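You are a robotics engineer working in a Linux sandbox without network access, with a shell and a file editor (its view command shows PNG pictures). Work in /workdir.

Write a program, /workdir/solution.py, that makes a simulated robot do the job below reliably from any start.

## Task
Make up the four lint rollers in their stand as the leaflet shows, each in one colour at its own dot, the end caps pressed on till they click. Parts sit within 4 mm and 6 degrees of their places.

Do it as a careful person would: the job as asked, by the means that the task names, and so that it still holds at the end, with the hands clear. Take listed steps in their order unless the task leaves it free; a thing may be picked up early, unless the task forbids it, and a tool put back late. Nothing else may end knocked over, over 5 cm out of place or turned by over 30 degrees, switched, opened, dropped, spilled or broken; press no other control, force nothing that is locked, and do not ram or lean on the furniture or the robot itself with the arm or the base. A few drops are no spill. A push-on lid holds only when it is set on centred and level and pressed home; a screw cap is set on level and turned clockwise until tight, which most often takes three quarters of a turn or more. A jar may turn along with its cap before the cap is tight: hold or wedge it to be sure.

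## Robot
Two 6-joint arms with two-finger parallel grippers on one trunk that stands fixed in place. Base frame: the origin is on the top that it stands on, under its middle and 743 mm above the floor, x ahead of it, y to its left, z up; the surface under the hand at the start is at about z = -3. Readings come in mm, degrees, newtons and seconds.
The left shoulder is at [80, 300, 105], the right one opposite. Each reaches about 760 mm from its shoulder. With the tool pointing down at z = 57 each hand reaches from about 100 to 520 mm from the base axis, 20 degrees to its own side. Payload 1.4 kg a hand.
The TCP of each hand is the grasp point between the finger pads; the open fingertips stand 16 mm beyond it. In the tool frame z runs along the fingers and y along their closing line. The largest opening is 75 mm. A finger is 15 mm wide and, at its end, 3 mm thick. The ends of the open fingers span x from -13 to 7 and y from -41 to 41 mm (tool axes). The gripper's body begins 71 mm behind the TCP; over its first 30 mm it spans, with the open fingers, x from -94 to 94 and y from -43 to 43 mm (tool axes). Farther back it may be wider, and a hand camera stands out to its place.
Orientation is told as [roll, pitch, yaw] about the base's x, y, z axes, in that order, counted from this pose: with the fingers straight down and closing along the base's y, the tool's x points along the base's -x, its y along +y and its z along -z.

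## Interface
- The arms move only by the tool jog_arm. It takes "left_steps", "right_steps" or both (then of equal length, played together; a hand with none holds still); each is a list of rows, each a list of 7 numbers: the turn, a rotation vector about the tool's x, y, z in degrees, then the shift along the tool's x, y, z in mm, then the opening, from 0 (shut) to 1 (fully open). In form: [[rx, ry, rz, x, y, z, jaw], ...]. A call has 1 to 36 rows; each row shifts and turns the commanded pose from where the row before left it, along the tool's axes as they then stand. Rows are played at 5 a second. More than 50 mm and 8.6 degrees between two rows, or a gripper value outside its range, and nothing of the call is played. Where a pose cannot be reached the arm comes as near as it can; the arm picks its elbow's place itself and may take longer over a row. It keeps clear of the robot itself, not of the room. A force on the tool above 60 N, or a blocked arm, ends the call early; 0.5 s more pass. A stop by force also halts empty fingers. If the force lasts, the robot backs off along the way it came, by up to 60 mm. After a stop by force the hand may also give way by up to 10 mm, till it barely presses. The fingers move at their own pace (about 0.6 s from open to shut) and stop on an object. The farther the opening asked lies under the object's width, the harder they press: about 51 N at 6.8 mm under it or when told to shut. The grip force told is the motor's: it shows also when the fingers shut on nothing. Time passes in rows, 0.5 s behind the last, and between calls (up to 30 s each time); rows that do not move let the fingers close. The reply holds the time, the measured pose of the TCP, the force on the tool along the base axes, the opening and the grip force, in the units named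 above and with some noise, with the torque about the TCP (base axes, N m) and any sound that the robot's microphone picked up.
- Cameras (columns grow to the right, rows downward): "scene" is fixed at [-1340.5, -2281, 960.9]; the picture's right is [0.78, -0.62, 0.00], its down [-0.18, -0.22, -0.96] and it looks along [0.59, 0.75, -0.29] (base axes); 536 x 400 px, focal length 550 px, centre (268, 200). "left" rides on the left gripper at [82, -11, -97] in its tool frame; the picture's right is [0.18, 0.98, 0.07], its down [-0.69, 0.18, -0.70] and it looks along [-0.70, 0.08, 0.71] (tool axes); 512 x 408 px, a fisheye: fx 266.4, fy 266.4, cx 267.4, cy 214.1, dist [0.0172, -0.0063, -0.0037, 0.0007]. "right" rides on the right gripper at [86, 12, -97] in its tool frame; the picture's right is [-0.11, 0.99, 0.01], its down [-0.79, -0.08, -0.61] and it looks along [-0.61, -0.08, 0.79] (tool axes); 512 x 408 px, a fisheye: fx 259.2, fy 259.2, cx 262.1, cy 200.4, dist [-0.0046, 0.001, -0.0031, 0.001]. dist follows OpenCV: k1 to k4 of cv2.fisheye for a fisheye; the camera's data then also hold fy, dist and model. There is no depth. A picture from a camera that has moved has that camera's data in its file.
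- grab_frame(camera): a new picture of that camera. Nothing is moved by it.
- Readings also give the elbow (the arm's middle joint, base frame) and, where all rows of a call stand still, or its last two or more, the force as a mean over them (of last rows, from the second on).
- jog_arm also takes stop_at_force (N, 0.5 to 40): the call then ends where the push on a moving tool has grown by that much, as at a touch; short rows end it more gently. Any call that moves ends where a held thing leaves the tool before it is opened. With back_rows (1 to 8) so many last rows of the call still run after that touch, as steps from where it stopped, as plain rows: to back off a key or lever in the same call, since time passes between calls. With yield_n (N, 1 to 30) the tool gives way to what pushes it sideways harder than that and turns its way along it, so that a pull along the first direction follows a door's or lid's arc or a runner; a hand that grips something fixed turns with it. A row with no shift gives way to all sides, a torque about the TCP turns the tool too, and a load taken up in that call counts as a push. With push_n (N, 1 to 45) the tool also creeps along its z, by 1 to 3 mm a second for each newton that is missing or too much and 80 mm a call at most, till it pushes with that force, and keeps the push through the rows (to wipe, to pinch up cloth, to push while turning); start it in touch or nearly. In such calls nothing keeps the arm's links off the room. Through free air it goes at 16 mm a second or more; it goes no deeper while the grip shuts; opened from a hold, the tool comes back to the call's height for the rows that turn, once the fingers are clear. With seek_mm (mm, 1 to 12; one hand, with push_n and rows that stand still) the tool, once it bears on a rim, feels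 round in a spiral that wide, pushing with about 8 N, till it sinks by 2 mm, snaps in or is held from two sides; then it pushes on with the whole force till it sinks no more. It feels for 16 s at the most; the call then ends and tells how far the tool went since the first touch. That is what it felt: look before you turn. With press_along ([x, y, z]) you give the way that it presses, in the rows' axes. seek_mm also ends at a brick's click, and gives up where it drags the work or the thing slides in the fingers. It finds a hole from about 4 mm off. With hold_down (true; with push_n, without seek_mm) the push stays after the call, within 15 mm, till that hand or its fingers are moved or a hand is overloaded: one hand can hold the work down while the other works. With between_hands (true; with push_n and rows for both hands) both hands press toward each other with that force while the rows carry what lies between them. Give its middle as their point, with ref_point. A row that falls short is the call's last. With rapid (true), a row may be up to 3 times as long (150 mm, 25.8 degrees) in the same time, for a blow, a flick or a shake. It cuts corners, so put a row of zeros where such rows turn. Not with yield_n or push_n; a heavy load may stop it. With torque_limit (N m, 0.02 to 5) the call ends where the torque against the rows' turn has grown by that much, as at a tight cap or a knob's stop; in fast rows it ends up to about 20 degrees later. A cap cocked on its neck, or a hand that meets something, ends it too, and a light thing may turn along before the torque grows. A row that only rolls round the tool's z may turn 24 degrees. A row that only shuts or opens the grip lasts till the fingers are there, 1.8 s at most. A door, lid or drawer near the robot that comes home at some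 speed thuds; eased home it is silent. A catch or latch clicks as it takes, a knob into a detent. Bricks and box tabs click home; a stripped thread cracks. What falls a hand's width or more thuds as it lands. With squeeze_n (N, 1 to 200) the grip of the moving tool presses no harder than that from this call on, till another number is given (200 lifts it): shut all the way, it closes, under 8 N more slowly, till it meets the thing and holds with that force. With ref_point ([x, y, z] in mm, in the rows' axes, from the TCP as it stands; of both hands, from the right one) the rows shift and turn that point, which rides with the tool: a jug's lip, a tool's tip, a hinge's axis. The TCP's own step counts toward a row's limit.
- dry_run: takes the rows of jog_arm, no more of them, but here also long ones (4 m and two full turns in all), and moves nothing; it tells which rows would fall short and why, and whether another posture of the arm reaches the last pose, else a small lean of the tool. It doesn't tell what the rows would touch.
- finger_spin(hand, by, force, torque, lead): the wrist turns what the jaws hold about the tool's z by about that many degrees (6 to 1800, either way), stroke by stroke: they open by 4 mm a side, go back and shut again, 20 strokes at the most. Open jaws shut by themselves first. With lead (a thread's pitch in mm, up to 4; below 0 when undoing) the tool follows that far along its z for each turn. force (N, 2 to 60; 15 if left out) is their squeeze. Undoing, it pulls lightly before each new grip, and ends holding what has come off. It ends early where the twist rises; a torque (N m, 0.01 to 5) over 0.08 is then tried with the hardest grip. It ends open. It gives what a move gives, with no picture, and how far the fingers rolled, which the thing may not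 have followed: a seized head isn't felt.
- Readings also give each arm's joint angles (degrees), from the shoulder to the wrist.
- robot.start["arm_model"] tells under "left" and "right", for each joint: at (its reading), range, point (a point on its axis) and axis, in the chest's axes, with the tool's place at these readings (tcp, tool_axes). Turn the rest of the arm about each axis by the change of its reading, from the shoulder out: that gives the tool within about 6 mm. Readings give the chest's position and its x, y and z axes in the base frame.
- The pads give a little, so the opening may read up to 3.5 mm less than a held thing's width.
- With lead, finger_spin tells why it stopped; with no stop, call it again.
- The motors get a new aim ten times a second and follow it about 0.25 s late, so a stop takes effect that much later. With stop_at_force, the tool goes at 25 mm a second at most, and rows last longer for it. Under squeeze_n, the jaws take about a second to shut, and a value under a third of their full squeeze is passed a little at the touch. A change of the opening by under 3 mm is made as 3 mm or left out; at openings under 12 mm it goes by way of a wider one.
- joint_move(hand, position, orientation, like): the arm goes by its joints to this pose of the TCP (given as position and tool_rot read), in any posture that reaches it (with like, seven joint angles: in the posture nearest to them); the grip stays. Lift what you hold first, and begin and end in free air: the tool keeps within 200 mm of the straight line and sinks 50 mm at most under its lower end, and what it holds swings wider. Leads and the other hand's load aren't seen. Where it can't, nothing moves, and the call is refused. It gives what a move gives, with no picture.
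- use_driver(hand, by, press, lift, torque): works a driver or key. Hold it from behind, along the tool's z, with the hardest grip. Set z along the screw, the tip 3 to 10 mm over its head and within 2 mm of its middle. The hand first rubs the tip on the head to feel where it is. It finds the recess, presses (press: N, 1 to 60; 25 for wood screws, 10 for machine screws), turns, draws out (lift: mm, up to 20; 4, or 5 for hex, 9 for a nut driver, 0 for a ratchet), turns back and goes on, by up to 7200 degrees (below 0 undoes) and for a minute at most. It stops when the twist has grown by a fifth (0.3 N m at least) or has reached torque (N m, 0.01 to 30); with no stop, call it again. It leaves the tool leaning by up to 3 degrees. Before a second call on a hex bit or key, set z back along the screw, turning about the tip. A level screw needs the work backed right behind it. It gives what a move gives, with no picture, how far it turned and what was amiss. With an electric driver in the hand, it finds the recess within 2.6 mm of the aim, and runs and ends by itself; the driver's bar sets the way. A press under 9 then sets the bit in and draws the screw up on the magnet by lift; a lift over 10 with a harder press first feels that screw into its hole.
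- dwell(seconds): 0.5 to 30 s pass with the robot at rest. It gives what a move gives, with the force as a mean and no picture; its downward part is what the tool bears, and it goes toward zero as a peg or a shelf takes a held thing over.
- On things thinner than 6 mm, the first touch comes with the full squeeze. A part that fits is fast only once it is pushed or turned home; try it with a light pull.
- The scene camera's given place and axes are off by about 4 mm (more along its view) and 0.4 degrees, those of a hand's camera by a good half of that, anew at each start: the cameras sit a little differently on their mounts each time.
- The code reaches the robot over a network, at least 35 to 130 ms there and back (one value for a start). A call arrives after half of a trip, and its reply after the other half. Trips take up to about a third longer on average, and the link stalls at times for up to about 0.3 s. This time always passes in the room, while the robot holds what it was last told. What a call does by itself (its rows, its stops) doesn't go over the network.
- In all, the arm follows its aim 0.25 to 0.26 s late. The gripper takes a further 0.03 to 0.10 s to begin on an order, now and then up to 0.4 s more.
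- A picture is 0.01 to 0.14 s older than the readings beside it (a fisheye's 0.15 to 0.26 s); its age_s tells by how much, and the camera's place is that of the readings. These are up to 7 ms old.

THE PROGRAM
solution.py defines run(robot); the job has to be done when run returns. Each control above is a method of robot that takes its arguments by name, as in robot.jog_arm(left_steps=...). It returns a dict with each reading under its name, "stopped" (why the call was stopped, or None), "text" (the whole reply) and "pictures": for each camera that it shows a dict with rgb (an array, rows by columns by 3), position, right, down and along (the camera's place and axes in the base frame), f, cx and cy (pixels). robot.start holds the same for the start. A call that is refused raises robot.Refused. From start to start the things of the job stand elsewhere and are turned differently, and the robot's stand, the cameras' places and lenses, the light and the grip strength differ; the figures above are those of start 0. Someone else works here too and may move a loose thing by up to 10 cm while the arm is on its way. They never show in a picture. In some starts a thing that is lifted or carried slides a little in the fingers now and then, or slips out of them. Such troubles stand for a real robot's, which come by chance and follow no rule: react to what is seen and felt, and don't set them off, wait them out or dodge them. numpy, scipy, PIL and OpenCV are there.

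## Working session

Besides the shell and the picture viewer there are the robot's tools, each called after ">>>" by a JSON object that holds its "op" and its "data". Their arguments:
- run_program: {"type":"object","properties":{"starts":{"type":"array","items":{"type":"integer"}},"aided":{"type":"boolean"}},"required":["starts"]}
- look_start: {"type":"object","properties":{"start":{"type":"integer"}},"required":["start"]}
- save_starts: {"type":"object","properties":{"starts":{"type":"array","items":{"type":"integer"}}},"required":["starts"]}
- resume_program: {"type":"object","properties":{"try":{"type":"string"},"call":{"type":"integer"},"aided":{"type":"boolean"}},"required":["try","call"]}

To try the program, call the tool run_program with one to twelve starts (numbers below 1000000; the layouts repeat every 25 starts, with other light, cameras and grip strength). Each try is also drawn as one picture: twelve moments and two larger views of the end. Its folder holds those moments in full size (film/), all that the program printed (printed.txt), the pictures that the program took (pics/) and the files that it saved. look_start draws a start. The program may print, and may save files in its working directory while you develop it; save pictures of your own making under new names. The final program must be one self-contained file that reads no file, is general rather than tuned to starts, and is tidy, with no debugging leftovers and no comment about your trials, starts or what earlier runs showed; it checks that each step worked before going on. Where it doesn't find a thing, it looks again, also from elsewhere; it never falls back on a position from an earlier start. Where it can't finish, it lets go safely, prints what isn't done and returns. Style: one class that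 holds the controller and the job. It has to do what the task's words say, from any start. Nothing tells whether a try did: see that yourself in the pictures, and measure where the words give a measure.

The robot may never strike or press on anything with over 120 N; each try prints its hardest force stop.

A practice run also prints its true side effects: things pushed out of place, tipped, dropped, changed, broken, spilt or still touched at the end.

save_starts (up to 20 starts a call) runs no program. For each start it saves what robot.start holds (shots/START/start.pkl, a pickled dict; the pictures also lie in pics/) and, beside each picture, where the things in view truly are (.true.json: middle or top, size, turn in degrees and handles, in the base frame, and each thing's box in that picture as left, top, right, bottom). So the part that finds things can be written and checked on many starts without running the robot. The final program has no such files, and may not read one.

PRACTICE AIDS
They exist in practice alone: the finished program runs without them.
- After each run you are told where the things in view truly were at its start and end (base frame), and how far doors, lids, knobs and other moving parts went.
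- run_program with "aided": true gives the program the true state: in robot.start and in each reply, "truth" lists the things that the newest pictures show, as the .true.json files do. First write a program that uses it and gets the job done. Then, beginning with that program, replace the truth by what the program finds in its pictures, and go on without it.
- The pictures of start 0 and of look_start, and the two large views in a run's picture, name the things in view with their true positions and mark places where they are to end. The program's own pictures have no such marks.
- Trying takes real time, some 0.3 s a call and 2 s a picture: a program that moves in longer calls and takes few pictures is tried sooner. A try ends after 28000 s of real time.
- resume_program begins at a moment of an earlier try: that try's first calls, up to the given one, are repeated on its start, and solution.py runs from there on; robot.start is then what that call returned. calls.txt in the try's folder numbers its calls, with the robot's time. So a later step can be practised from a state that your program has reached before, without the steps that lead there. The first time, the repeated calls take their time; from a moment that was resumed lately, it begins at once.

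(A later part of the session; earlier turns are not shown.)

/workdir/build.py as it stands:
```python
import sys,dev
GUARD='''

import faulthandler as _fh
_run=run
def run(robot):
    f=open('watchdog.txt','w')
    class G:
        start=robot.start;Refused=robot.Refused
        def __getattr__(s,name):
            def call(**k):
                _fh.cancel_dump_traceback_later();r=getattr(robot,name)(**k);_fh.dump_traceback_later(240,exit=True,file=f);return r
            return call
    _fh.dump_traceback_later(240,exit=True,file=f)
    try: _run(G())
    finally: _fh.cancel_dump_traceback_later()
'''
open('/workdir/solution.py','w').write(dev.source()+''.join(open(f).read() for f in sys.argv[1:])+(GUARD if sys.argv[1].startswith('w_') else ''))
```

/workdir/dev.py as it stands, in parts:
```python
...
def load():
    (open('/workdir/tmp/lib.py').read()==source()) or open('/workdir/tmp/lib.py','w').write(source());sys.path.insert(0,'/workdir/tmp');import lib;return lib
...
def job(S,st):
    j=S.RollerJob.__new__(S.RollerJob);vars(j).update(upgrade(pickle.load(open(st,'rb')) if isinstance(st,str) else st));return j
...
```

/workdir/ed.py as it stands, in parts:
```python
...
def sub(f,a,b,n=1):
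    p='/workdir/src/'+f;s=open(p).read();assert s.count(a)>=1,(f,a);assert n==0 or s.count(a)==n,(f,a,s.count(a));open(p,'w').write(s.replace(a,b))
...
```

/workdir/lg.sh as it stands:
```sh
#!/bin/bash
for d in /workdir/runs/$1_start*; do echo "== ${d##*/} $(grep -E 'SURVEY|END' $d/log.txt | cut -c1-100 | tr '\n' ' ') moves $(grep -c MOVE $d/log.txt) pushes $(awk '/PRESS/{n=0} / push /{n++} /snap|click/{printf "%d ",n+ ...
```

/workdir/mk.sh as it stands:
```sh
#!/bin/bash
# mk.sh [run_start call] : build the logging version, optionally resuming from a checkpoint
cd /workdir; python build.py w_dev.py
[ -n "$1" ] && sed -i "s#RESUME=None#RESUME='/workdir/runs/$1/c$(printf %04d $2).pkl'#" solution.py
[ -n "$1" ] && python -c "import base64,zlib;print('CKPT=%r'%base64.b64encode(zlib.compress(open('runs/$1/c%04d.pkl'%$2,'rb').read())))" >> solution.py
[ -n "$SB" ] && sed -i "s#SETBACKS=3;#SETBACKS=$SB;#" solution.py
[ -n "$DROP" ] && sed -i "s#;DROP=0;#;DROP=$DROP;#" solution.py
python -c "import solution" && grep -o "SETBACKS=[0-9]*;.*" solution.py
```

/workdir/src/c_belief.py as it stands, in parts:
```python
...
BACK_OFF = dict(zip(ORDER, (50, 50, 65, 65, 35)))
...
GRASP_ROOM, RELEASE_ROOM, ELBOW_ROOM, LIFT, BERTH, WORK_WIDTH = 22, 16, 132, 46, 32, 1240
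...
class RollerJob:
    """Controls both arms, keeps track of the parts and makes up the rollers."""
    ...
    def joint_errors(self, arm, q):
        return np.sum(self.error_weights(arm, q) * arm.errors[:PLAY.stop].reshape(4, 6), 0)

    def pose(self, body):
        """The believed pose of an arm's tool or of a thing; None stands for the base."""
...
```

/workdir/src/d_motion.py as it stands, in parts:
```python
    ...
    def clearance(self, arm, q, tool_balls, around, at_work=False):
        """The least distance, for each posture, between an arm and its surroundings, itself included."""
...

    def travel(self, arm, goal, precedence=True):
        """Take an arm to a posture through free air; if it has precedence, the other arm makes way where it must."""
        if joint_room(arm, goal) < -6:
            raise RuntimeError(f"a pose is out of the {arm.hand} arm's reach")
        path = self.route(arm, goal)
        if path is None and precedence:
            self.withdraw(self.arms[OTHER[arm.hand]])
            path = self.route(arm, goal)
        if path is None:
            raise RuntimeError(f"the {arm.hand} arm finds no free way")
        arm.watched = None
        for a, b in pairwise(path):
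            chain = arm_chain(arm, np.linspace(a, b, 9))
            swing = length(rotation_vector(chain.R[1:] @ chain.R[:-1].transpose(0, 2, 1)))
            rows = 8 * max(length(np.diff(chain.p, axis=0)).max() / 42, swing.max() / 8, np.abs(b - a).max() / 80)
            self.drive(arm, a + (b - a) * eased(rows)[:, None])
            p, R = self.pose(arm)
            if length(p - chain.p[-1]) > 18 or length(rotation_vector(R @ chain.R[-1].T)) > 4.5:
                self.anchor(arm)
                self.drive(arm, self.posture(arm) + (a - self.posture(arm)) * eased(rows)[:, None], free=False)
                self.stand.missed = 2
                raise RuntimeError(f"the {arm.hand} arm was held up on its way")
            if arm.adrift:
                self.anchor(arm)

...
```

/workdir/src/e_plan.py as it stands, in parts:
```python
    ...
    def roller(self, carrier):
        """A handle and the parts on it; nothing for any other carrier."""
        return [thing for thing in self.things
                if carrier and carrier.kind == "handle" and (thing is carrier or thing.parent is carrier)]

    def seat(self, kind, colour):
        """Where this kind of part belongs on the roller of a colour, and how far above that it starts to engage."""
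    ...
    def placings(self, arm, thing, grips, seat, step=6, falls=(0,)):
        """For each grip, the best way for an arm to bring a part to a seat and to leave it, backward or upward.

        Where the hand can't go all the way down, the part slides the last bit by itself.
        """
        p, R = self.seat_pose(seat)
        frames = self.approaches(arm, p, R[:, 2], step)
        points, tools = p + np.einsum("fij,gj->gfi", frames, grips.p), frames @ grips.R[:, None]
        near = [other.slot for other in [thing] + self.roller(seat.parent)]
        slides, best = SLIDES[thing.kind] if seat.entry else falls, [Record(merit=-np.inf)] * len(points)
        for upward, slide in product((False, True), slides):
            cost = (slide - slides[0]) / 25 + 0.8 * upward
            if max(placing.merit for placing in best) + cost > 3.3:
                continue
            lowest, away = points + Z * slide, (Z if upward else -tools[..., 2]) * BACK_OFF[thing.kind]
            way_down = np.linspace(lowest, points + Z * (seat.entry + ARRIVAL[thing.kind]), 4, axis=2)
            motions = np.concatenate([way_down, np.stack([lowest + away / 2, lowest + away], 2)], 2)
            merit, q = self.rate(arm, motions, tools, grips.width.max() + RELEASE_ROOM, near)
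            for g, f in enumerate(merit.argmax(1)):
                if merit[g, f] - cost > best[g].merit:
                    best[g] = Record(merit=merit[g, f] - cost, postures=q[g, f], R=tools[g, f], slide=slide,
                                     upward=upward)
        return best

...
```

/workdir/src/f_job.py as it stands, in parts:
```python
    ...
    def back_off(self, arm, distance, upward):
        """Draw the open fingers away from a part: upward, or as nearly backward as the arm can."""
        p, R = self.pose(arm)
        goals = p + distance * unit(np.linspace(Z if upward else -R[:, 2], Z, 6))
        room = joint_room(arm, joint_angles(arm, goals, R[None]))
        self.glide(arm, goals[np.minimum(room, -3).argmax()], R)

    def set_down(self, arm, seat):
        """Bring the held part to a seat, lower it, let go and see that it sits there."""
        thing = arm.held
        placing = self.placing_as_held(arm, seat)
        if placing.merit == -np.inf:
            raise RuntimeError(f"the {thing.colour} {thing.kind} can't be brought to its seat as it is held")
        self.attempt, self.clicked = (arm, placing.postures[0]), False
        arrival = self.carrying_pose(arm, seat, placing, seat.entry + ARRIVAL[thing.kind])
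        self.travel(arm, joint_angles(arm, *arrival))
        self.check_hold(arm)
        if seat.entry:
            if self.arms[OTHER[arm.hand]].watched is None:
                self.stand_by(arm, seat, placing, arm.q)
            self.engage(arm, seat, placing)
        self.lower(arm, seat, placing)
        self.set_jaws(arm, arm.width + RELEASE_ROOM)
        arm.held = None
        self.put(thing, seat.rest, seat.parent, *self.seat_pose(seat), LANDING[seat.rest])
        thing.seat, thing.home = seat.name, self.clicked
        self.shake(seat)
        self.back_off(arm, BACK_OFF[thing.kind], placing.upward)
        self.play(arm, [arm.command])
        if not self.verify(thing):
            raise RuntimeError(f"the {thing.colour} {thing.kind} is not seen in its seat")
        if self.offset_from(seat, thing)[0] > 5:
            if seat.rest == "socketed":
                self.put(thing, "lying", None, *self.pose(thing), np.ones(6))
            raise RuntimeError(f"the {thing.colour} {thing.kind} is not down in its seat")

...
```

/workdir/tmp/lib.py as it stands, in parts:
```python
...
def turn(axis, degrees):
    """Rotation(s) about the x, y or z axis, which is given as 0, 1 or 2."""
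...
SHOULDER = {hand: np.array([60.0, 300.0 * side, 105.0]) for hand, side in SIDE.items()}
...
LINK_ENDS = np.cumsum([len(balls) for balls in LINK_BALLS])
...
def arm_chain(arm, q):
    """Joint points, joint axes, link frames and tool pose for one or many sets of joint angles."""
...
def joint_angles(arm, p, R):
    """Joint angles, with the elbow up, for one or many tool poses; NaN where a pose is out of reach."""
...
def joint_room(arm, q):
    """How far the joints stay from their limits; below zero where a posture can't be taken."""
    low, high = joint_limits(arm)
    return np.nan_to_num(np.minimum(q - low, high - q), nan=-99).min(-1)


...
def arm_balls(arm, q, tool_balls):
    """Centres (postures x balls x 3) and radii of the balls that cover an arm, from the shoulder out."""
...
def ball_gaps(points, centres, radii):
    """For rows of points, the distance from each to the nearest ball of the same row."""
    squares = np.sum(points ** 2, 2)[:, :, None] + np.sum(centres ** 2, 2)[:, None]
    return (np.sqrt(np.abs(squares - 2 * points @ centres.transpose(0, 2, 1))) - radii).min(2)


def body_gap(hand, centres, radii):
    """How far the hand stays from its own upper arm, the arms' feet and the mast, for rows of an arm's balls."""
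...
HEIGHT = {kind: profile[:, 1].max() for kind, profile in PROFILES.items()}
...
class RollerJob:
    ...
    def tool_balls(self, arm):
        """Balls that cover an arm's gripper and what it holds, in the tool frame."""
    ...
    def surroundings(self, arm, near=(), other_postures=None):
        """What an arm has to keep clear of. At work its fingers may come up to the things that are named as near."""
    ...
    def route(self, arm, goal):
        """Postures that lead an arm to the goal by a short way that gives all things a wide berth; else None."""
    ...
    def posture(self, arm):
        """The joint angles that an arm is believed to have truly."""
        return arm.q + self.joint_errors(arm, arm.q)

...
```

```bash
cd /workdir; sed -n 76,300p src/a_geometry.py; cat fake.py
```

```text
def eased(steps):
    """Shares of a way that is this many full steps long, with a gentle start and end."""
    count = int(np.ceil(steps + min(steps, 2) + 1e-6))
    speeds = np.minimum(np.minimum(np.arange(1, count + 1), np.arange(count, 0, -1)), 3)
    return np.cumsum(speeds) / speeds.sum()


def tool_axes(heading, tilt):
    """Tool rotation(s) with a level closing line and the fingers raised from straight down toward the heading."""
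    return turn(2, heading) @ turn(1, -np.asarray(tilt, float)) @ TOOL_DOWN


# ---------------------------------------------------------------------------------------------------- the arms

SIDE = {"left": 1, "right": -1}
OTHER = {"left": "right", "right": "left"}
SHOULDER = {hand: np.array([60.0, 300.0 * side, 105.0]) for hand, side in SIDE.items()}
SHOULDER_OFFSET, UPPER_ARM, FOREARM, WRIST = 20.0, 264.0, np.array([245.0, 0.0, 60.0]), 74.0
WRIST_TO_TCP = np.array([44.0, 0.0, 166.3])
FLANGE = turn(1, 90)
JOINT_LOW = np.array([-135.0, -80.0, -66.0, -84.0, -78.0, -112.0])
JOINT_HIGH = np.array([135.0, 112.0, 80.0, 85.0, 78.0, 112.0])
JOINT_STOPS = np.array([[-146.0, -87.0, -87.0, -87.0, -87.0, -117.0], [146.0, 117.0, 84.0, 87.0, 87.0, 117.0]])
LINK_MASSES = (1.47, 0.98, 0.47, 0.4, 0.7)
JOINT_REACH = np.array([5.5, 5.5, 5.5, 4.5, 4.0, 3.0])
STIFFNESS = np.array([80.0, 80.0, 80.0, 10.0, 10.0, 10.0]) * DEGREE
FULL_OPENING, STRETCHED = 75.0, -52.0

# An arm's errors: joint offsets, sag for each N m, backlash, the joints' play and the whole arm's stray, which differ
# with each posture, and the shift and turn of its camera's mount and of its base. The readings and commands are those
# of an arm without any.
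OFFSET, PLAY, STRAY, MOUNT, BASE = slice(0, 6), slice(18, 24), slice(24, 27), slice(27, 33), slice(33, 39)
ARM_ERRORS = np.r_[np.zeros(6), [0, 0.045, 0.06, 0.3, 0.36, 0.3], [0.14, 0.055, 0.02, 0.13, 0.11, 0.08], np.zeros(15),
                   [0, 0, 0, 0, -0.77, 0]]
ARM_SPREAD = np.r_[[1.5, 0.3, 0.3, 2.4, 2.0, 2.5], [0, 0.02, 0.03, 0.1, 0.2, 0.3], [0.03, 0, 0, 0.04, 0.04, 0.04],
                   [0.09, 0.07, 0.07, 0.1, 0.1, 0.1], [0.3, 0.3, 0.3], [2.5, 2.5, 2.5, 0.25, 0.25, 0.25],
                   [3, 2.5, 2, 0.2, 0.3, 0]]
AS_READ = {hand: Record(hand=hand, errors=np.zeros(len(ARM_ERRORS))) for hand in SIDE}

# The arms' foot plates, the balls over them that the robot keeps each hand out of, and the camera mast between them.
FOOT, FOOT_HALF = {hand: shoulder * [1, 1, 0] for hand, shoulder in SHOULDER.items()}, np.array([38, 102, 14])
GUARDED = {hand: np.array([[*FOOT[hand] + [0, y, 32], 44] for y in np.linspace(-72, 72, 7)]
                          + [[*FOOT[OTHER[hand]] + [0, y, 18], 49] for y in np.linspace(-79, 79, 7)]
                          + [[*FOOT[OTHER[hand]] + Z * z, 72] for z in (105, 155)]) for hand in SIDE}
MAST = [(np.array(start, float), np.array(end, float), radius) for start, end, radius in (
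    ([-5, 0, -10], [-5, 0, 62], 60), ([0, 0, 0], [0, 0, 122], 48), ([0, 0, 115], [-140, 0, 500], 30))]

# How far each joint stops short of its command: by friction, by friction for each N m, by sag for each N m, and anyway.
LAG = np.array([[0.32, 0, 0, 0], [0.17, 0.125, 0, -0.1], [0.15, 0.125, 0, -0.1], [0.55, 0.37, 0, -0.05],
                [0.5, 0.5, 0, 0], [0.43, 0.2, 0, 0]])
LAG_SPREAD = np.array([[0.08, 0, 0, 0.03]] + 2 * [[0.08, 0.03, 0.03, 0.08]] + 3 * [[0.12, 0.15, 0.12, 0.06]])

# The joints' motion that hardly moves the tool of a nearly straight arm, and so is poorly known from the tool's pose.
STRETCHING = np.array([0, -0.5, 1, -0.5, 0, 0])

# Corners of the convex pieces of a finger (y counts from its pad) and of the palm, in the tool frame.
FINGER = (np.array([[7, 0, 16], [7, 3, 16], [-6, 0, 16], [-6, 3, 16], [7, 0, -70], [7, 30, -70], [7, 30, -46],
                    [-55, 0, -35], [-55, 10, -35], [-55, 0, -70], [-55, 23, -70]], float),
          np.array([[-55, 0, -35], [-55, 10, -35], [-55, 0, -70], [-55, 23, -70], [-102, 0, -52], [-102, 22, -52],
                    [-102, 0, -70], [-102, 22, -70]], float))
FINGERTIPS = FINGER[0][0]
PALM = np.array([[x, y, z] for x in (-104, 8) for y in (-42, 42) for z in (-135, -63)], float)

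# Balls (x, y, z, radius) that cover the links, each in the frame of its link.
LINK_BALLS = [np.array(balls, float) for balls in (
    [[0, 0, -65, 46], [20, 0, 0, 46]],
    [[0, 0, z, 43] for z in (55, 105, 155, 205)],
    [[0, 0, 0, 48], [45, 0, 55, 42]] + [[x, 0, 60, 37] for x in (95, 145, 195)],
    [[0, 0, 0, 40], [64, 0, 50, 35], [64, 0, 80, 36]])]
LINK_ENDS = np.cumsum([len(balls) for balls in LINK_BALLS])
HAND_BALLS = np.array([[-44, 0, z, 32] for z in (-180, -145, -112)]
                      + [[x, y, -80, 19] for x in (-88, -48, -9) for y in (-24, 0, 24)], float)
FINGER_BALLS = np.array([[3.5, 1.5, 12.5, 4], [-5, 1.5, 10, 4.5], [2, 3, 2, 5.5], [-13, 2.5, 0, 6], [0, 6, -12, 8],
                         [-24, 4, -14, 9], [-3, 12, -30, 12], [-38, 8, -33, 13], [-6, 17, -52, 16],
                         [-45, 12, -55, 16], [-86, 11, -61, 15]], float)


def arm_base(arm):
    return SHOULDER[arm.hand] + arm.errors[BASE][:3] + arm.errors[STRAY], rotation(arm.errors[BASE][3:])


def arm_chain(arm, q):
    """Joint points, joint axes, link frames and tool pose for one or many sets of joint angles."""
    q, (origin, upright) = np.asarray(q, float), arm_base(arm)
    base = upright @ turn(2, q[..., 0])
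    upper = base @ turn(1, q[..., 1])
    fore = upper @ turn(1, q[..., 2])
    wrist = fore @ turn(1, q[..., 3])
    R = wrist @ turn(2, -q[..., 4]) @ turn(0, q[..., 5]) @ FLANGE
    shoulder = origin + SHOULDER_OFFSET * base[..., 0]
    elbow = shoulder + UPPER_ARM * upper[..., 2]
    knuckle = elbow + fore @ FOREARM
    centre = knuckle + WRIST * wrist[..., 0]
    points = [np.broadcast_to(origin, elbow.shape), shoulder, elbow, knuckle, centre, centre]
    axes = [base[..., 2], base[..., 1], base[..., 1], base[..., 1], -wrist[..., 2], R[..., 2]]
    return Record(points=np.stack(points, -2), axes=np.stack(axes, -2), frames=(base, upper, fore, wrist),
                  p=centre + R @ WRIST_TO_TCP, R=R)


def joint_angles(arm, p, R):
    """Joint angles, with the elbow up, for one or many tool poses; NaN where a pose is out of reach."""
    origin, upright = arm_base(arm)
    centre = (p - R @ WRIST_TO_TCP - origin) @ upright
    swing = np.degrees(np.arctan2(centre[..., 1], centre[..., 0]))
    M = turn(2, -swing) @ upright.T @ R @ FLANGE.T
    sideways = -np.degrees(np.arcsin(np.clip(M[..., 1, 0], -1, 1)))
    pitch = np.degrees(np.arctan2(-M[..., 2, 0], M[..., 0, 0]))
    M = turn(2, sideways) @ turn(1, -pitch) @ M
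    roll = np.degrees(np.arctan2(M[..., 2, 1], M[..., 1, 1]))
    out = length(centre[..., :2]) - SHOULDER_OFFSET - WRIST * np.cos(pitch * DEGREE)
    up = centre[..., 2] + WRIST * np.sin(pitch * DEGREE)
    fore = length(FOREARM)
    cosine = (out ** 2 + up ** 2 - UPPER_ARM ** 2 - fore ** 2) / (2 * UPPER_ARM * fore)
    bend = np.where(np.abs(cosine) <= 1, np.arccos(np.clip(cosine, -1, 1)), np.nan)
    shoulder = np.degrees(np.arctan2(out, up) - np.arctan2(fore * np.sin(bend), UPPER_ARM + fore * np.cos(bend)))
    elbow = np.degrees(bend + np.arctan2(FOREARM[2], FOREARM[0])) - 90
    return np.stack([swing, shoulder, elbow, pitch - shoulder - elbow, sideways, roll], -1)


def joint_limits(arm):
    """The range of the true joint angles in which their readings are within the limits too."""
    return JOINT_LOW + np.maximum(arm.errors[OFFSET], -1), JOINT_HIGH + np.minimum(arm.errors[OFFSET], 1)


def joint_room(arm, q):
    """How far the joints stay from their limits; below zero where a posture can't be taken."""
    low, high = joint_limits(arm)
    return np.nan_to_num(np.minimum(q - low, high - q), nan=-99).min(-1)


def arm_jacobian(chain, point):
    """Shift and turn of a point on the hand for one degree of each joint."""
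    return np.vstack([np.cross(chain.axes, point - chain.points).T * DEGREE, chain.axes.T])


def gravity_torques(chain):
    """The torque (N m) that the arm's own weight puts on each joint."""
    points = chain.points
    centres = [*(points[1:5] + points[2:6]) / 2, points[5] + chain.R @ [20, 0, 80]]
    torques = np.zeros(6)
    for link, (centre, mass) in enumerate(zip(centres, LINK_MASSES), 2):
        torques[:link] -= 9.81e-3 * mass * np.cross(chain.axes, centre - points)[:link, 2]
    return torques


def deflection(chain, point, force):
    """How far the commands have to lead the joints for the hand to push with a force at a point."""
    return np.cross(chain.axes, point - chain.points) @ force / 1000 / STIFFNESS


def gripper_pieces(opening):
    """Corners of the gripper's convex pieces in the tool frame."""
    return [(piece + Y * opening / 2) * [1, side, 1] for piece in FINGER for side in (1, -1)] + [PALM]


def gripper_balls(opening, camera):
    """Balls that cover the gripper and its camera in the tool frame; those of the fingers come last."""
    body = camera + [6, 0, -12]
    stalk = [[*np.array([-15, 0, -124]) * (1 - k) + body * k, 9] for k in (0.25, 0.45, 0.65)]
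    fingers = [(FINGER_BALLS + [0, opening / 2, 0, 0]) * [1, side, 1, 1] for side in (1, -1)]
    return np.vstack([HAND_BALLS, stalk, [[*body, 20]], *fingers])


def arm_balls(arm, q, tool_balls):
    """Centres (postures x balls x 3) and radii of the balls that cover an arm, from the shoulder out."""
    chain = arm_chain(arm, q)
    frames = [(chain.points[:, i], chain.frames[i], balls) for i, balls in enumerate(LINK_BALLS)]
    frames.append((chain.p, chain.R, tool_balls))
    centres = [p[:, None] + balls[:, :3] @ R.transpose(0, 2, 1) for p, R, balls in frames]
    return np.concatenate(centres, 1), np.concatenate([balls[:, 3] for _, _, balls in frames])


def cylinder_distance(points, start, end, radius):
    half = length(end - start) / 2
    offset = points - (start + end) / 2
    along = offset @ unit(end - start)
    side = np.sqrt(np.maximum(np.einsum("...i,...i", offset, offset) - along ** 2, 0)) - radius
    ends = np.abs(along) - half
    return np.where((side > 0) & (ends > 0), np.hypot(side, ends), np.maximum(side, ends))


def ball_gaps(points, centres, radii):
    """For rows of points, the distance from each to the nearest ball of the same row."""
    squares = np.sum(points ** 2, 2)[:, :, None] + np.sum(centres ** 2, 2)[:, None]
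    return (np.sqrt(np.abs(squares - 2 * points @ centres.transpose(0, 2, 1))) - radii).min(2)


def body_gap(hand, centres, radii):
    """How far the hand stays from its own upper arm, the arms' feet and the mast, for rows of an arm's balls."""
    _, upper, _, wrist = LINK_ENDS
    gaps = [ball_gaps(centres[:, wrist:], centres[:, :upper], radii[:upper]),
            ball_gaps(centres[:, wrist:], GUARDED[hand][None, :, :3], GUARDED[hand][:, 3])]
    gaps += [cylinder_distance(centres[:, wrist:], *piece) + 3 for piece in MAST[:2]]
    return (np.min(gaps, 0) - radii[wrist:]).min(1)


def box_distance(points, centre, R, half):
    excess = np.abs((points - centre) @ R) - half
    return length(np.maximum(excess, 0)) + np.minimum(excess.max(-1), 0)


# ---------------------------------------------------------------------------------------------------- the parts

COLOURS = ("red", "orange", "green", "blue")
TINTS = ("grey", "bench", "wood") + COLOURS

# Sections (radius, height) of the parts, anticlockwise, for a kit of scale 1; the true scale is measured.
PROFILES = {kind: np.array(profile, float) for kind, profile in {
    "handle": [[0, 0], [9.9, 0], [11, 1.2], [11, 36], [13.1, 52], [13.5, 60], [13.5, 73], [12.9, 82], [11.75, 91.3],
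               [4.85, 91.3], [4.85, 208.5], [2.7, 211.1], [0, 211.1]],
    "ring": [[6.5, 0], [23.9, 0], [24.8, 0.9], [24.8, 9], [24, 9.8], [6.5, 9.8], [5.6, 8.9], [5.6, 0.9]],
    "core": [[5.6, 0], [17.8, 0], [18.7, 1], [18.7, 99.9], [5.6, 99.9]],
    "refill": [[19.6, 0], [24.05, 0], [24.05, 101.5], [19.6, 101.5]],
    "cap": [[0, 0], [20.7, 0], [21.2, 0.5], [21.2, 13.9], [19.4, 16], [0, 16]],
    "socket": [[13.1, 9.7], [18.2, 9.7], [18.2, 41.2], [13.1, 41.2]],
    "dot": [[0, 9.7], [9.1, 9.7], [9.1, 9.9], [0, 9.9]]}.items()}
RADIUS = {kind: profile[:, 0].max() for kind, profile in PROFILES.items()}
HEIGHT = {kind: profile[:, 1].max() for kind, profile in PROFILES.items()}
GRIP_LENGTH, GRIP_BULGE, ROD_RADIUS, LYING_SLANT = 91.0, 66.0, 4.8, 93.6
STAND_HALF = np.array([159.0, 45.5, 4.85])
SOCKET_PITCH, SOCKET_ROW, DOT_ROW = 79.05, -9.0, 27.9


"""Kinematics-only stand-in for the robot, with perfect perception, to test planning."""
from dev import *
import json,os,traceback
S=load()
class Robot:
    class Refused(Exception): pass
    def __init__(s,start):
        s.start=start;s.r=dict(start);s.calls=s.rows=s.pics=0;s.width={'left':0,'right':0}
        s.P={h:(np.array(start[h+'_position']),S.Rotation.from_euler('xyz',start[h+'_tool_rot'],degrees=True).as_matrix()@S.TOOL_DOWN) for h in S.SIDE}
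    def reply(s):
        s.calls+=1
        for h,(p,R) in s.P.items():
            s.r[h+'_position']=list(p);s.r[h+'_tool_rot']=list(S.Rotation.from_matrix(R@S.TOOL_DOWN).as_euler('xyz',degrees=True));s.r[h+'_mean force']=[0,0,0]
        return dict(s.r,stopped=None,text='click')
    def joint_move(s,hand,position,orientation):
        s.P[hand]=(np.array(position),S.Rotation.from_euler('xyz',orientation,degrees=True).as_matrix()@S.TOOL_DOWN);return s.reply()
    def jog_arm(s,**k):
        json.dumps(k)
        for h in S.SIDE:
            for r in k.get(h+'_steps',[]):
                assert np.isfinite(r).all() and 0<=r[6]<=1
                p,R=s.P[h];s.P[h]=(p+R@r[3:6],R@S.rotation(r[:3]));s.r[h+'_opening']=max(75*r[6],s.width[h]);s.rows+=1
        return s.reply()
    def grab_frame(s,camera): return {'text':'','pictures':{camera:s.start['pictures'][camera]}}
def layout(n):
    T={}
    for f in glob.glob(f'/workdir/shots/{n}/pics/*.true.json'):
        d=json.load(open(f))
        for t in (d if isinstance(d,list) else d['things']): T[(t['name'],tuple(t['centre']))]=t
    return list(T.values())
class Job(S.RollerJob):
    def picture(s,arm): s.robot.pics+=1;return S.Record(arm=arm,palette=0)
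    def fit_outline(s,*a): return None
    def top_side(s,t,m,axis,v): return axis
    def study(s,v): v.seen={t.slot:True for t in s.things};return v
    def pick_up(s,arm,thing,picking): s.robot.width[arm.hand]=picking.width;super().pick_up(arm,thing,picking)
    def route(s,arm,goal):
        r=super().route(arm,goal)
        if r is None: pickle.dump(({k:v for k,v in vars(s).items() if k not in('robot','bare','foreign')},arm.hand,goal),open('tmp/trap_%d_%d.pkl'%(s.seed,s.robot.calls),'wb'))
        return r
    def map_bench(s,views):
        rng=np.random.default_rng(s.seed);T=layout(s.n);jit=s.seed>=25
        s.scale=rng.uniform(0.95,1.05);s.bare=np.ones(S.BENCH_GRID.shape[:2],np.float32)
        for t in T:
            n=t['name'].split();kind=n[-1];c=np.array(t['centre']);yaw=[v for k,v in t.items() if 'turn' in k or 'yaw' in k][0]
            x=[x for x in s.things if x.kind==kind and not x.rest and (n[0] not in S.COLOURS or x.colour==n[0])]
            if not x: continue
            x=x[0];foot=c*[1,1,0]+S.Z*s.bench
            if kind=='stand': x.order=[S.COLOURS[i] for i in rng.permutation(4)];s.put(x,'standing',None,foot,S.turn(2,yaw+180*rng.integers(2)),[1]*6)
            elif kind=='handle':
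                ax=S.turn(2,yaw+90)@S.X;s.put(x,'lying',None,foot+S.Z*25*s.scale-ax*105*s.scale,S.align(S.Z,ax),[1]*6)
                s.trays.append((foot+S.Z*(25*s.scale-24),S.align(S.X,ax),np.array([130,45,18])))
            else: s.put(x,'standing',None,foot,np.eye(3),[1]*6)
        edge=max([455]+[max(h[0][0],h[1][0])+h[2]+22 for x in s.located() if -390<x.p[1]<40 for h in s.hulls(x)])
        s.boxes=[(np.array([edge,-215 if s.n==6 else -170,s.bench])+S.turn(1,31)@[60,0,175],S.turn(1,31),np.array([60,220,175])),(np.array([830,0,0]),np.eye(3),np.array([100,900,600]))]
        for x in s.things:
            while not x.rest:
                p=np.array([rng.uniform(80,560),rng.uniform(-270,380),s.bench])
                if min(d(p[None]+5*S.Z,*sh)[0] for h in S.SIDE for d,sh,_ in s.surroundings(s.arms[h]).shapes)>42: s.put(x,'standing',None,p,np.eye(3),[1]*6)
def trial(seed,verbose=False):
    n=seed%25;rb=Robot(pickle.load(open(f'/workdir/shots/{n}/start.pkl','rb')));j=Job(rb);j.n,j.seed=n,seed;t=time.time();out=[]
    try:
        j.survey();out.append('room %.0f'%j.elbow_room(*j.pose(j.stand)).min())
        if j.stand_is_cramped(): a=j.pose(j.stand);j.slide_stand();b=j.pose(j.stand);out.append('-> %.0f %s %.0f'%(j.elbow_room(*b).min(),(b[0]-a[0]).round(),S.rotation_vector(b[1]@a[1].T)[2]))
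        for kind in S.ORDER:
            out.append('|')
            while j.lacking(kind) and len(out)<45:
                m=j.next_move(kind,j.lacking(kind));relay=m.seat.name is None or m.thing.colour not in (m.seat.name[1],'grey')
                out.append('%s%s%.1f'%('*'*relay,m.arm.hand[0],m.merit))
                if verbose: print(kind,out[-1],'lean %.0f h %.0f slide %d'%(S.angle_between(m.picking.R[:,2],-S.Z),m.picking.p[2],m.placing.slide),'%.1f'%m.picking.merit,m.picking.postures[0].round(),m.placing.postures[0].round())
                j.carry_out(m)
                if kind=='cap' and m.thing.seat:
                    if verbose: a,w=j.best_pressing(m.thing);print('press',a.hand,w.postures[0].round(),S.angle_between(w.R[:,2],-S.Z).round(),S.deflection(S.arm_chain(a,w.postures[0]),j.pose(m.thing)[0],-30*S.Z))
                    j.press_on(m.thing)
    except RuntimeError as e: out.append('FAIL '+str(e)+' @'+','.join(f.name for f in traceback.extract_tb(e.__traceback__)[1:]))
    print(seed,'%.0fs'%(time.time()-t),rb.calls,rb.rows,' '.join(out),flush=True);return j
if __name__=='__main__':
    for a in sys.argv[1:]: trial(int(a),len(sys.argv)==2)
```

```bash
cd /workdir; cat > t111.py <<'E'
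from dev import *
S=load()
def which(j,arm,q,balls,around):
    c,r=S.arm_balls(arm,q[None],balls);c=c[0];out=[('own',S.body_gap(arm.hand,c[None],r)[0]),('wrist',np.sum((c[S.LINK_ENDS[3]-1]-S.SHOULDER[arm.hand])*S.turn(2,q[0])[:,0])-50)]
    for d,sh,_ in around.shapes:
        g=d(c[2:],*sh)-r[2:];out.append((str(sh[0].round())+' ball%d'%(g.argmin()+2),g.min()))
    out.append(('other',(S.ball_gaps(c[None,2:],around.centres[None],around.radii)-r[2:]).min()))
    return ['%s %.0f'%x for x in sorted(out,key=lambda x:x[1])[:4]]
if __name__=='__main__':
  for f in sys.argv[1:]:
    st,h,goal=pickle.load(open(f,'rb'));j=job(S,st);arm=j.arms[h];balls,around=j.tool_balls(arm),j.surroundings(arm)
    print(f,h,'held',arm.held and arm.held.kind,'open',round(arm.opening),round(arm.jaw));
    for q in (j.posture(arm),goal): ch=S.arm_chain(arm,q);print('   ',q.round(),ch.p.round(),ch.R[:,2],which(j,arm,q,balls,around))
    t=time.time();print('   ',[S.RollerJob.route(j,arm,goal) is not None for _ in range(3)],'%.1fs'%(time.time()-t))
E
OMP_NUM_THREADS=1 timeout 550 python t111.py runs/036_start21/trap0323.pk tmp/trap_{171_81,196_90,21_82,46_89,71_81,22_483,23_360,45_574,45_634}.pkl
```

```text
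runs/036_start21/trap0323.pk right held None open 24 25
    [ 98. -45.  69.  -0.  75.  23.] [188. -91. 157.] [ 0.92  0.37 -0.09] ['[194. -89.  89.] ball33 5', '[ 195. -161.   89.] ball47 28', 'own 50', '[194. -88.   6.] ball30 60']
    [-14. -13. -14.  77.   1.   0.] [ 321. -370.  320.] [ 0.65 -0.17 -0.74] ['[ 197. -306.   79.] ball2 84', '[ 197. -306.   -4.] ball2 99', '[  60. -300.    0.] ball2 99', '[ 196. -233.   89.] ball2 99']
    [False, False, False] 12.0s
tmp/trap_171_81.pkl right held None open 25 31
    [100. -45.  68.  -0.  75.  22.] [181. -86. 165.] [ 0.91  0.4  -0.09] ['[186. -84.  96.] ball33 8', 'own 55', '[186. -84.   8.] ball30 61', '[ -5.   0. -10.] ball29 67']
    [-33.  10.  17.  43. -14. -34.] [ 371. -485.   72.] [ 0.42  0.02 -0.91] ['[ 287. -489.   21.] ball30 25', '[ 289. -535.   21.] ball41 31', '[ 375. -485.   21.] ball30 33', '[ 377. -531.   21.] ball41 40']
    [False, False, False] 12.8s
tmp/trap_196_90.pkl right held None open 26 32
    [105. -49.  67.   4.  74.  21.] [163. -84. 175.] [ 0.87  0.49 -0.09] ['[168. -82. 104.] ball33 8', 'own 51', '[168. -82.   9.] ball30 63', '[ -5.   0. -10.] ball29 72']
    [-33.  30. -10.  50. -13. -32.] [ 449. -529.   74.] [ 0.42  0.01 -0.91] ['[ 375. -532.   23.] ball30 33', '[ 373. -485.   23.] ball30 40', '[ 390. -531.   -1.] ball30 40', '[ 388. -484.   -1.] ball30 40']
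    [False, False, False] 14.4s
tmp/trap_21_82.pkl right held None open 26 32
    [ 99. -44.  66.  -2.  73.  20.] [181. -78. 174.] [ 0.91  0.42 -0.09] ['[186. -76. 103.] ball33 8', '[186. -76.   9.] ball30 63', 'own 64', '[ -5.   0. -10.] ball29 65']
    [-23.  40. -29.  70.  -4. -26.] [ 460. -480.   78.] [ 0.17  0.01 -0.98] ['[ 374. -485.   23.] ball30 37', '[ 376. -532.   23.] ball41 43', '[ 388. -484.   -1.] ball30 44', '[ 385. -434.   -1.] ball30 44']
    [False, False, False] 14.9s
tmp/trap_46_89.pkl right held None open 26 32
    [105. -49.  67.   4.  74.  21.] [163. -84. 175.] [ 0.87  0.49 -0.09] ['[168. -81. 104.] ball33 8', 'own 51', '[168. -81.   9.] ball41 62', '[ -5.   0. -10.] ball29 72']
    [-33.  10.  16.  44. -14. -34.] [ 372. -485.   74.] [ 0.42  0.02 -0.91] ['[ 279. -490.   23.] ball30 24', '[ 281. -535.   23.] ball41 30', '[ 373. -485.   23.] ball30 33', '[ 375. -532.   23.] ball41 39']
    [False, False, False] 13.6s
tmp/trap_71_81.pkl right held None open 25 31
    [100. -45.  67.  -1.  75.  22.] [181. -84. 167.] [ 0.91  0.4  -0.09] ['[186. -82.  97.] ball33 8', 'own 57', '[186. -82.   9.] ball30 61', '[ -5.   0. -10.] ball29 66']
    [-32.  35. -21.  72.  -2. -34.] [ 392. -531.   77.] [ 0.09  0.   -1.  ] ['[ 288. -535.   21.] ball30 32', '[ 286. -489.   21.] ball30 37', '[ 376. -531.   21.] ball30 38', '[ 374. -485.   21.] ball30 44']
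    [False, False, False] 14.0s
tmp/trap_22_483.pkl right held refill open 47 0
    [ 70.  47. -33.  27.  -1.   0.] [267. 283. 101.] [ 0.26  0.72 -0.64] ['other 37', '[332. 248.  -3.] ball22 40', '[ 229. -165.  109.] ball5 57', '[ 229. -165.  109.] ball5 62']
    [ 13. -40.  10.  72.  -7.  -6.] [ 230. -243.  294.] [ 0.71  0.29 -0.65] ['[ 230. -243.   98.] ball17 20', '[ 230. -243.  109.] ball16 24', '[ 229. -165.  109.] ball17 40', '[ 229. -165.  109.] ball17 45']
    [False, False, True] 24.7s
tmp/trap_23_360.pkl right held core open 38 0
    [ 63.  52. -45.  39.  26.  25.] [391. 217. 106.] [ 0.68  0.35 -0.64] ['other 36', '[241. -73. 102.] ball6 40', '[401. 108.  -3.] ball96 43', '[319. 214.  -3.] ball18 44']
    [ 48. -27.   3.  69.  21.  20.] [ 249. -153.  303.] [ 0.72  0.26 -0.64] ['[ 249. -153.  102.] ball20 17', 'other 43', '[241. -73. 102.] ball16 58', '[ 258. -233.  102.] ball20 60']
    [False, True, False] 22.9s
tmp/trap_45_574.pkl right held cap open 43 0
    [74. 34. -7. 21. 16. 18.] [238. 213.  61.] [ 0.45  0.54 -0.71] ['other 30', '[ 183. -161.  111.] ball4 38', '[ 183. -161.  111.] ball4 43', '[153.  -5. 111.] ball10 46']
    [ 22. -47.  17.  76.  -1.  -1.] [ 192. -242.  259.] [ 0.65  0.28 -0.71] ['[ 199. -240.  101.] ball16 18', '[ 199. -240.  111.] ball15 22', '[ 199. -240.  111.] ball15 24', '[ 183. -161.  111.] ball17 42']
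    [True, False, True] 14.0s
tmp/trap_45_634.pkl right held None open 59 75
    [-15. -14. -13.  76.   0.   0.] [ 320. -370.  319.] [ 0.64 -0.17 -0.75] ['[ 199. -240.  111.] ball2 79', '[ 199. -240.  111.] ball2 85', '[ 199. -240.  101.] ball2 88', '[ 199. -240.  216.] ball3 93']
    [119. -22.   2.  77.  39.  44.] [ 20. -63. 289.] [ 0.35  0.68 -0.64] ['[  0.   0. 115.] ball30 25', 'other 47', '[ 199. -240.  111.] ball2 85', '[ 199. -240.  216.] ball3 88']
    [True, True, False] 14.2s
```

```bash
cd /workdir; grep -c dots_agree src/c_belief.py; cat > e1.py <<'E'
from ed import *
sub('e_plan.py','''            lowest, away = points + Z * slide, (Z if upward else -tools[..., 2]) * BACK_OFF[thing.kind]
''','''            lowest = points + Z * slide
            retreat = np.maximum(upward * (top + 12 - lowest[..., 2]), BACK_OFF[thing.kind])
            away = (Z if upward else -tools[..., 2]) * retreat[..., None]
''')
sub('e_plan.py','''        near = [other.slot for other in [thing] + self.roller(seat.parent)]
''','''        near = [other.slot for other in [thing] + self.roller(seat.parent)]
        top = p[2] + R[2, 2] * HEIGHT[thing.kind] * self.scale
''')
sub('e_plan.py','''                                     upward=upward)''','''                                     upward=upward, retreat=retreat[g, f])''')
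sub('e_plan.py','''and to leave it, backward or upward.''','''and to leave it, backward or over its top.''')
sub('f_job.py','''self.back_off(arm, BACK_OFF[thing.kind], placing.upward)''','''self.back_off(arm, placing.retreat, placing.upward)''')
sub('d_motion.py','''    def travel(self, arm, goal, precedence=True):''','''    def edge_up(self, arm):
        """Raise a hand that is hemmed in, if that brings it no nearer to anything; else False."""
        p, R = self.pose(arm)
        q = joint_angles(arm, np.linspace(p, p + Z * LIFT, 8), R[None])
        if joint_room(arm, q).min() < -5:
            return False
        gaps = self.clearance(arm, q, self.tool_balls(arm), self.surroundings(arm))
        if gaps[0] > min(14, gaps.min() + 2):
            return False
        self.glide(arm, p + Z * LIFT, R, free=False)
        return True

    def travel(self, arm, goal, precedence=True):''')
sub('d_motion.py','''        if path is None:
            raise RuntimeError(f"the {arm.hand} arm finds no free way")''','''        while path is None:
            if not self.edge_up(arm):
                raise RuntimeError(f"the {arm.hand} arm finds no free way")
            path = self.route(arm, goal)''')
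E
python e1.py; python -c "import dev;dev.load()"
cat > t112.py <<'E'
from t111 import *
for f in sys.argv[1:]:
    st,h,goal=pickle.load(open(f,'rb'));j=job(S,st);arm=j.arms[h]
    def glide(a,p,R,**k):
        q=S.joint_angles(a,p,R);a.q=q-j.joint_errors(a,q)
    j.glide=glide;out=[]
    while j.route(arm,goal) is None:
        out.append(j.edge_up(arm))
        if not out[-1]: break
    print(f,out,j.posture(arm).round())
E
export OMP_NUM_THREADS=1; (timeout 560 python fake.py 21 46 71 > tmp/fakeA.txt 2>&1 &); timeout 300 python t112.py runs/036_start21/trap0323.pk tmp/trap_{171_81,196_90,21_82,46_89,71_81}.pkl; timeout 400 python fake.py 171 196; cat tmp/fakeA.txt
```

```text
2
runs/036_start21/trap0323.pk [True] [ 98. -46.  58.  11.  74.  22.]
tmp/trap_171_81.pkl [True, True] [ 99. -45.  47.  20.  74.  21.]
tmp/trap_196_90.pkl [True, True] [104. -47.  45.  22.  74.  20.]
tmp/trap_21_82.pkl [True] [ 99. -45.  56.   9.  73.  20.]
tmp/trap_46_89.pkl [True, True] [104. -47.  45.  22.  74.  20.]
tmp/trap_71_81.pkl [True] [ 99. -46.  57.  10.  74.  21.]
171 80s 786 4045 room 138 | *r0.4 *r-0.2 *r-0.8 l3.4 *l1.9 r2.9 l4.2 r0.9 | r3.0 l3.2 *r1.8 r2.8 r1.7 | r2.9 l3.3 l4.0 l4.3 | r2.5 l3.3 l4.0 l4.3 | l4.5 l4.6 *l3.0 r4.0 *l3.1 r4.1
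196 144s 809 4281 room 122 -> 124 [ 0. -6.  0.] 0 | *r0.3 *r-1.1 *r0.6 l4.1 l2.9 *r-0.4 l2.6 l3.1 | r2.6 l3.3 *l-0.7 *l-0.3 r0.7 r0.3 | l3.1 l3.8 l4.3 r2.0 | l2.9 l4.0 l4.4 r1.0 | l4.5 l4.6 *l2.0 r3.0 *l2.1 r3.1
21 77s 806 4166 room 140 | *r0.6 *r-0.7 l3.9 *r-0.7 l4.0 *l1.8 l3.4 r1.3 | l3.0 *r1.8 r2.9 r2.1 r1.8 | r2.5 l3.1 l3.9 l4.3 | r2.5 l3.1 l4.0 l4.1 | r3.8 *l3.0 r4.0 *l2.7 l4.5 *l2.9 l4.6
46 84s 804 4121 room 122 -> 124 [ 0. -6.  0.] 0 | *r0.3 *r-0.6 l4.0 *r0.7 l3.9 l2.5 *r-2.4 l2.7 | r2.5 l2.9 r0.4 *l4.0 *r-0.5 r0.5 | r2.2 l3.1 l3.9 l4.4 | l2.8 l3.9 l4.3 r1.2 | r3.1 l4.5 *l2.0 r3.0 *l2.4 l4.6
71 87s 794 4214 room 138 | *r0.5 *r-1.5 *r-0.4 l3.4 l4.5 l2.1 r0.8 | r2.4 l3.4 *r1.9 r2.9 *r1.1 r2.3 | r2.7 l3.2 l4.0 l4.3 | r2.4 l3.2 l4.0 l4.5 | l4.4 r4.6 *l3.1 r4.1 *l3.0 r4.0
```

```bash
cd /workdir; ./lg.sh 036 8 | grep -v "no free way"; grep -n -E "snap|PRESS" runs/036_start63/log.txt | cut -c1-120; SB=12 ./mk.sh
```

```text
== 036_start20 77 SURVEY bench -6.2 scale 0.965 missing [] 1114 END real=2166  moves 25 pushes 4 4 5 3 
375 SETBACK stopped in row 12 (left hand): the held thing left the tool ['set_down', 'travel', 'drive', 'drive', 'play', 'play']
384 FOUND ('gring', 'standing', ([459., 341.,   5.]), ([-0., -0.,  1.]))
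581 SETBACK stopped in row 8 (left hand): the held thing left the tool ['set_down', 'travel', 'drive', 'drive', 'play', 'play']
593 FOUND ('gcore2', 'lying', ([526., 266.,  19.]), ([-1.  ,  0.08, -0.01]))
== 036_start21 77 SURVEY bench -5.2 scale 0.910 missing [] 324 END real=698  moves 16 pushes 
81 FOUND slide [128. 142. 185. 242.] [128. 142. 185. 242.] [ 0. -0. -0.] 0.0
== 036_start45 80 SURVEY bench -6.0 scale 0.966 missing [] 1047 END real=2081  moves 23 pushes 3 4 4 5 
== 036_start46 76 SURVEY bench -3.9 scale 0.910 missing [] 1243 END real=2183  moves 29 pushes 4 3 3 4 
80 FOUND slide [128. 142. 186. 243.] [128. 142. 186. 243.] [-0. -0. -0.] -0.0
279   !! jog_arm the left forearm leant on something, up to 15 N
280   !! jog_arm the left forearm leant on something, up to 11 N
282   !! jog_arm the left forearm leant on something, up to 11 N
283   !! jog_arm the left forearm leant on something, up to 17 N
461 SETBACK the orange ring does not go on ['set_down', 'engage']
496 FOUND ('ohandle', 'lying', ([ 66., -33.,  13.]), ([-0.93, -0.36,  0.  ]))
== 036_start63 76 SURVEY bench -0.5 scale 0.966 missing [] 974 END real=1829  moves 21 pushes 2 2 2 2 
618   !! jog_arm right hand out of reach: row 2 (row 2: the arm would meet the other arm; short by 3.0 mm and 1.0 degrees)
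620   !! jog_arm right hand out of reach: row 2 (row 2: the arm would meet the other arm; short by 5.0 mm and 1.0 degrees)
622   !! jog_arm right hand out of reach: row 1 (row 1: the arm would meet the other arm; short by 5.0 mm and 0.0 degrees)
624   !! jog_arm right hand out of reach: row 1 (row 1: the arm would meet the other arm; short by 5.0 mm and 0.0 degrees)
626   !! jog_arm right hand out of reach: row 1 (row 1: the arm would meet the other arm; short by 5.0 mm and 0.0 degrees)
628   !! jog_arm right hand out of reach: row 1 (row 1: the arm would meet the other arm; short by 6.0 mm and 0.0 degrees)
630   !! jog_arm right hand out of reach: row 1 (row 1: the arm would meet the other arm; short by 5.0 mm and 0.0 degrees)
== 036_start71 77 SURVEY bench -4.7 scale 0.911 missing [] 1118 END real=2211  moves 26 pushes 7 6 6 7 
89 FOUND slide [128. 142. 185. 242.] [161. 166. 199. 249.] [17.  7. -0.] 8.0
915 SETBACK the green cap is not where it was ['pick_up']
928 FOUND ('gcap', 'standing', ([ 362., -172.,    7.]), ([-0., -0.,  1.]))
664:777 PRESS orange
674:792   !! jog_arm heard: snap
712:832 PRESS blue
720:844   !! jog_arm heard: snap
758:881 PRESS red
766:894   !! jog_arm heard: snap
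809:936 PRESS green
817:949   !! jog_arm heard: snap
SETBACKS=12;RESUME=None;DROP=0;DROPPED=set();DRNG=np.random.default_rng()
```

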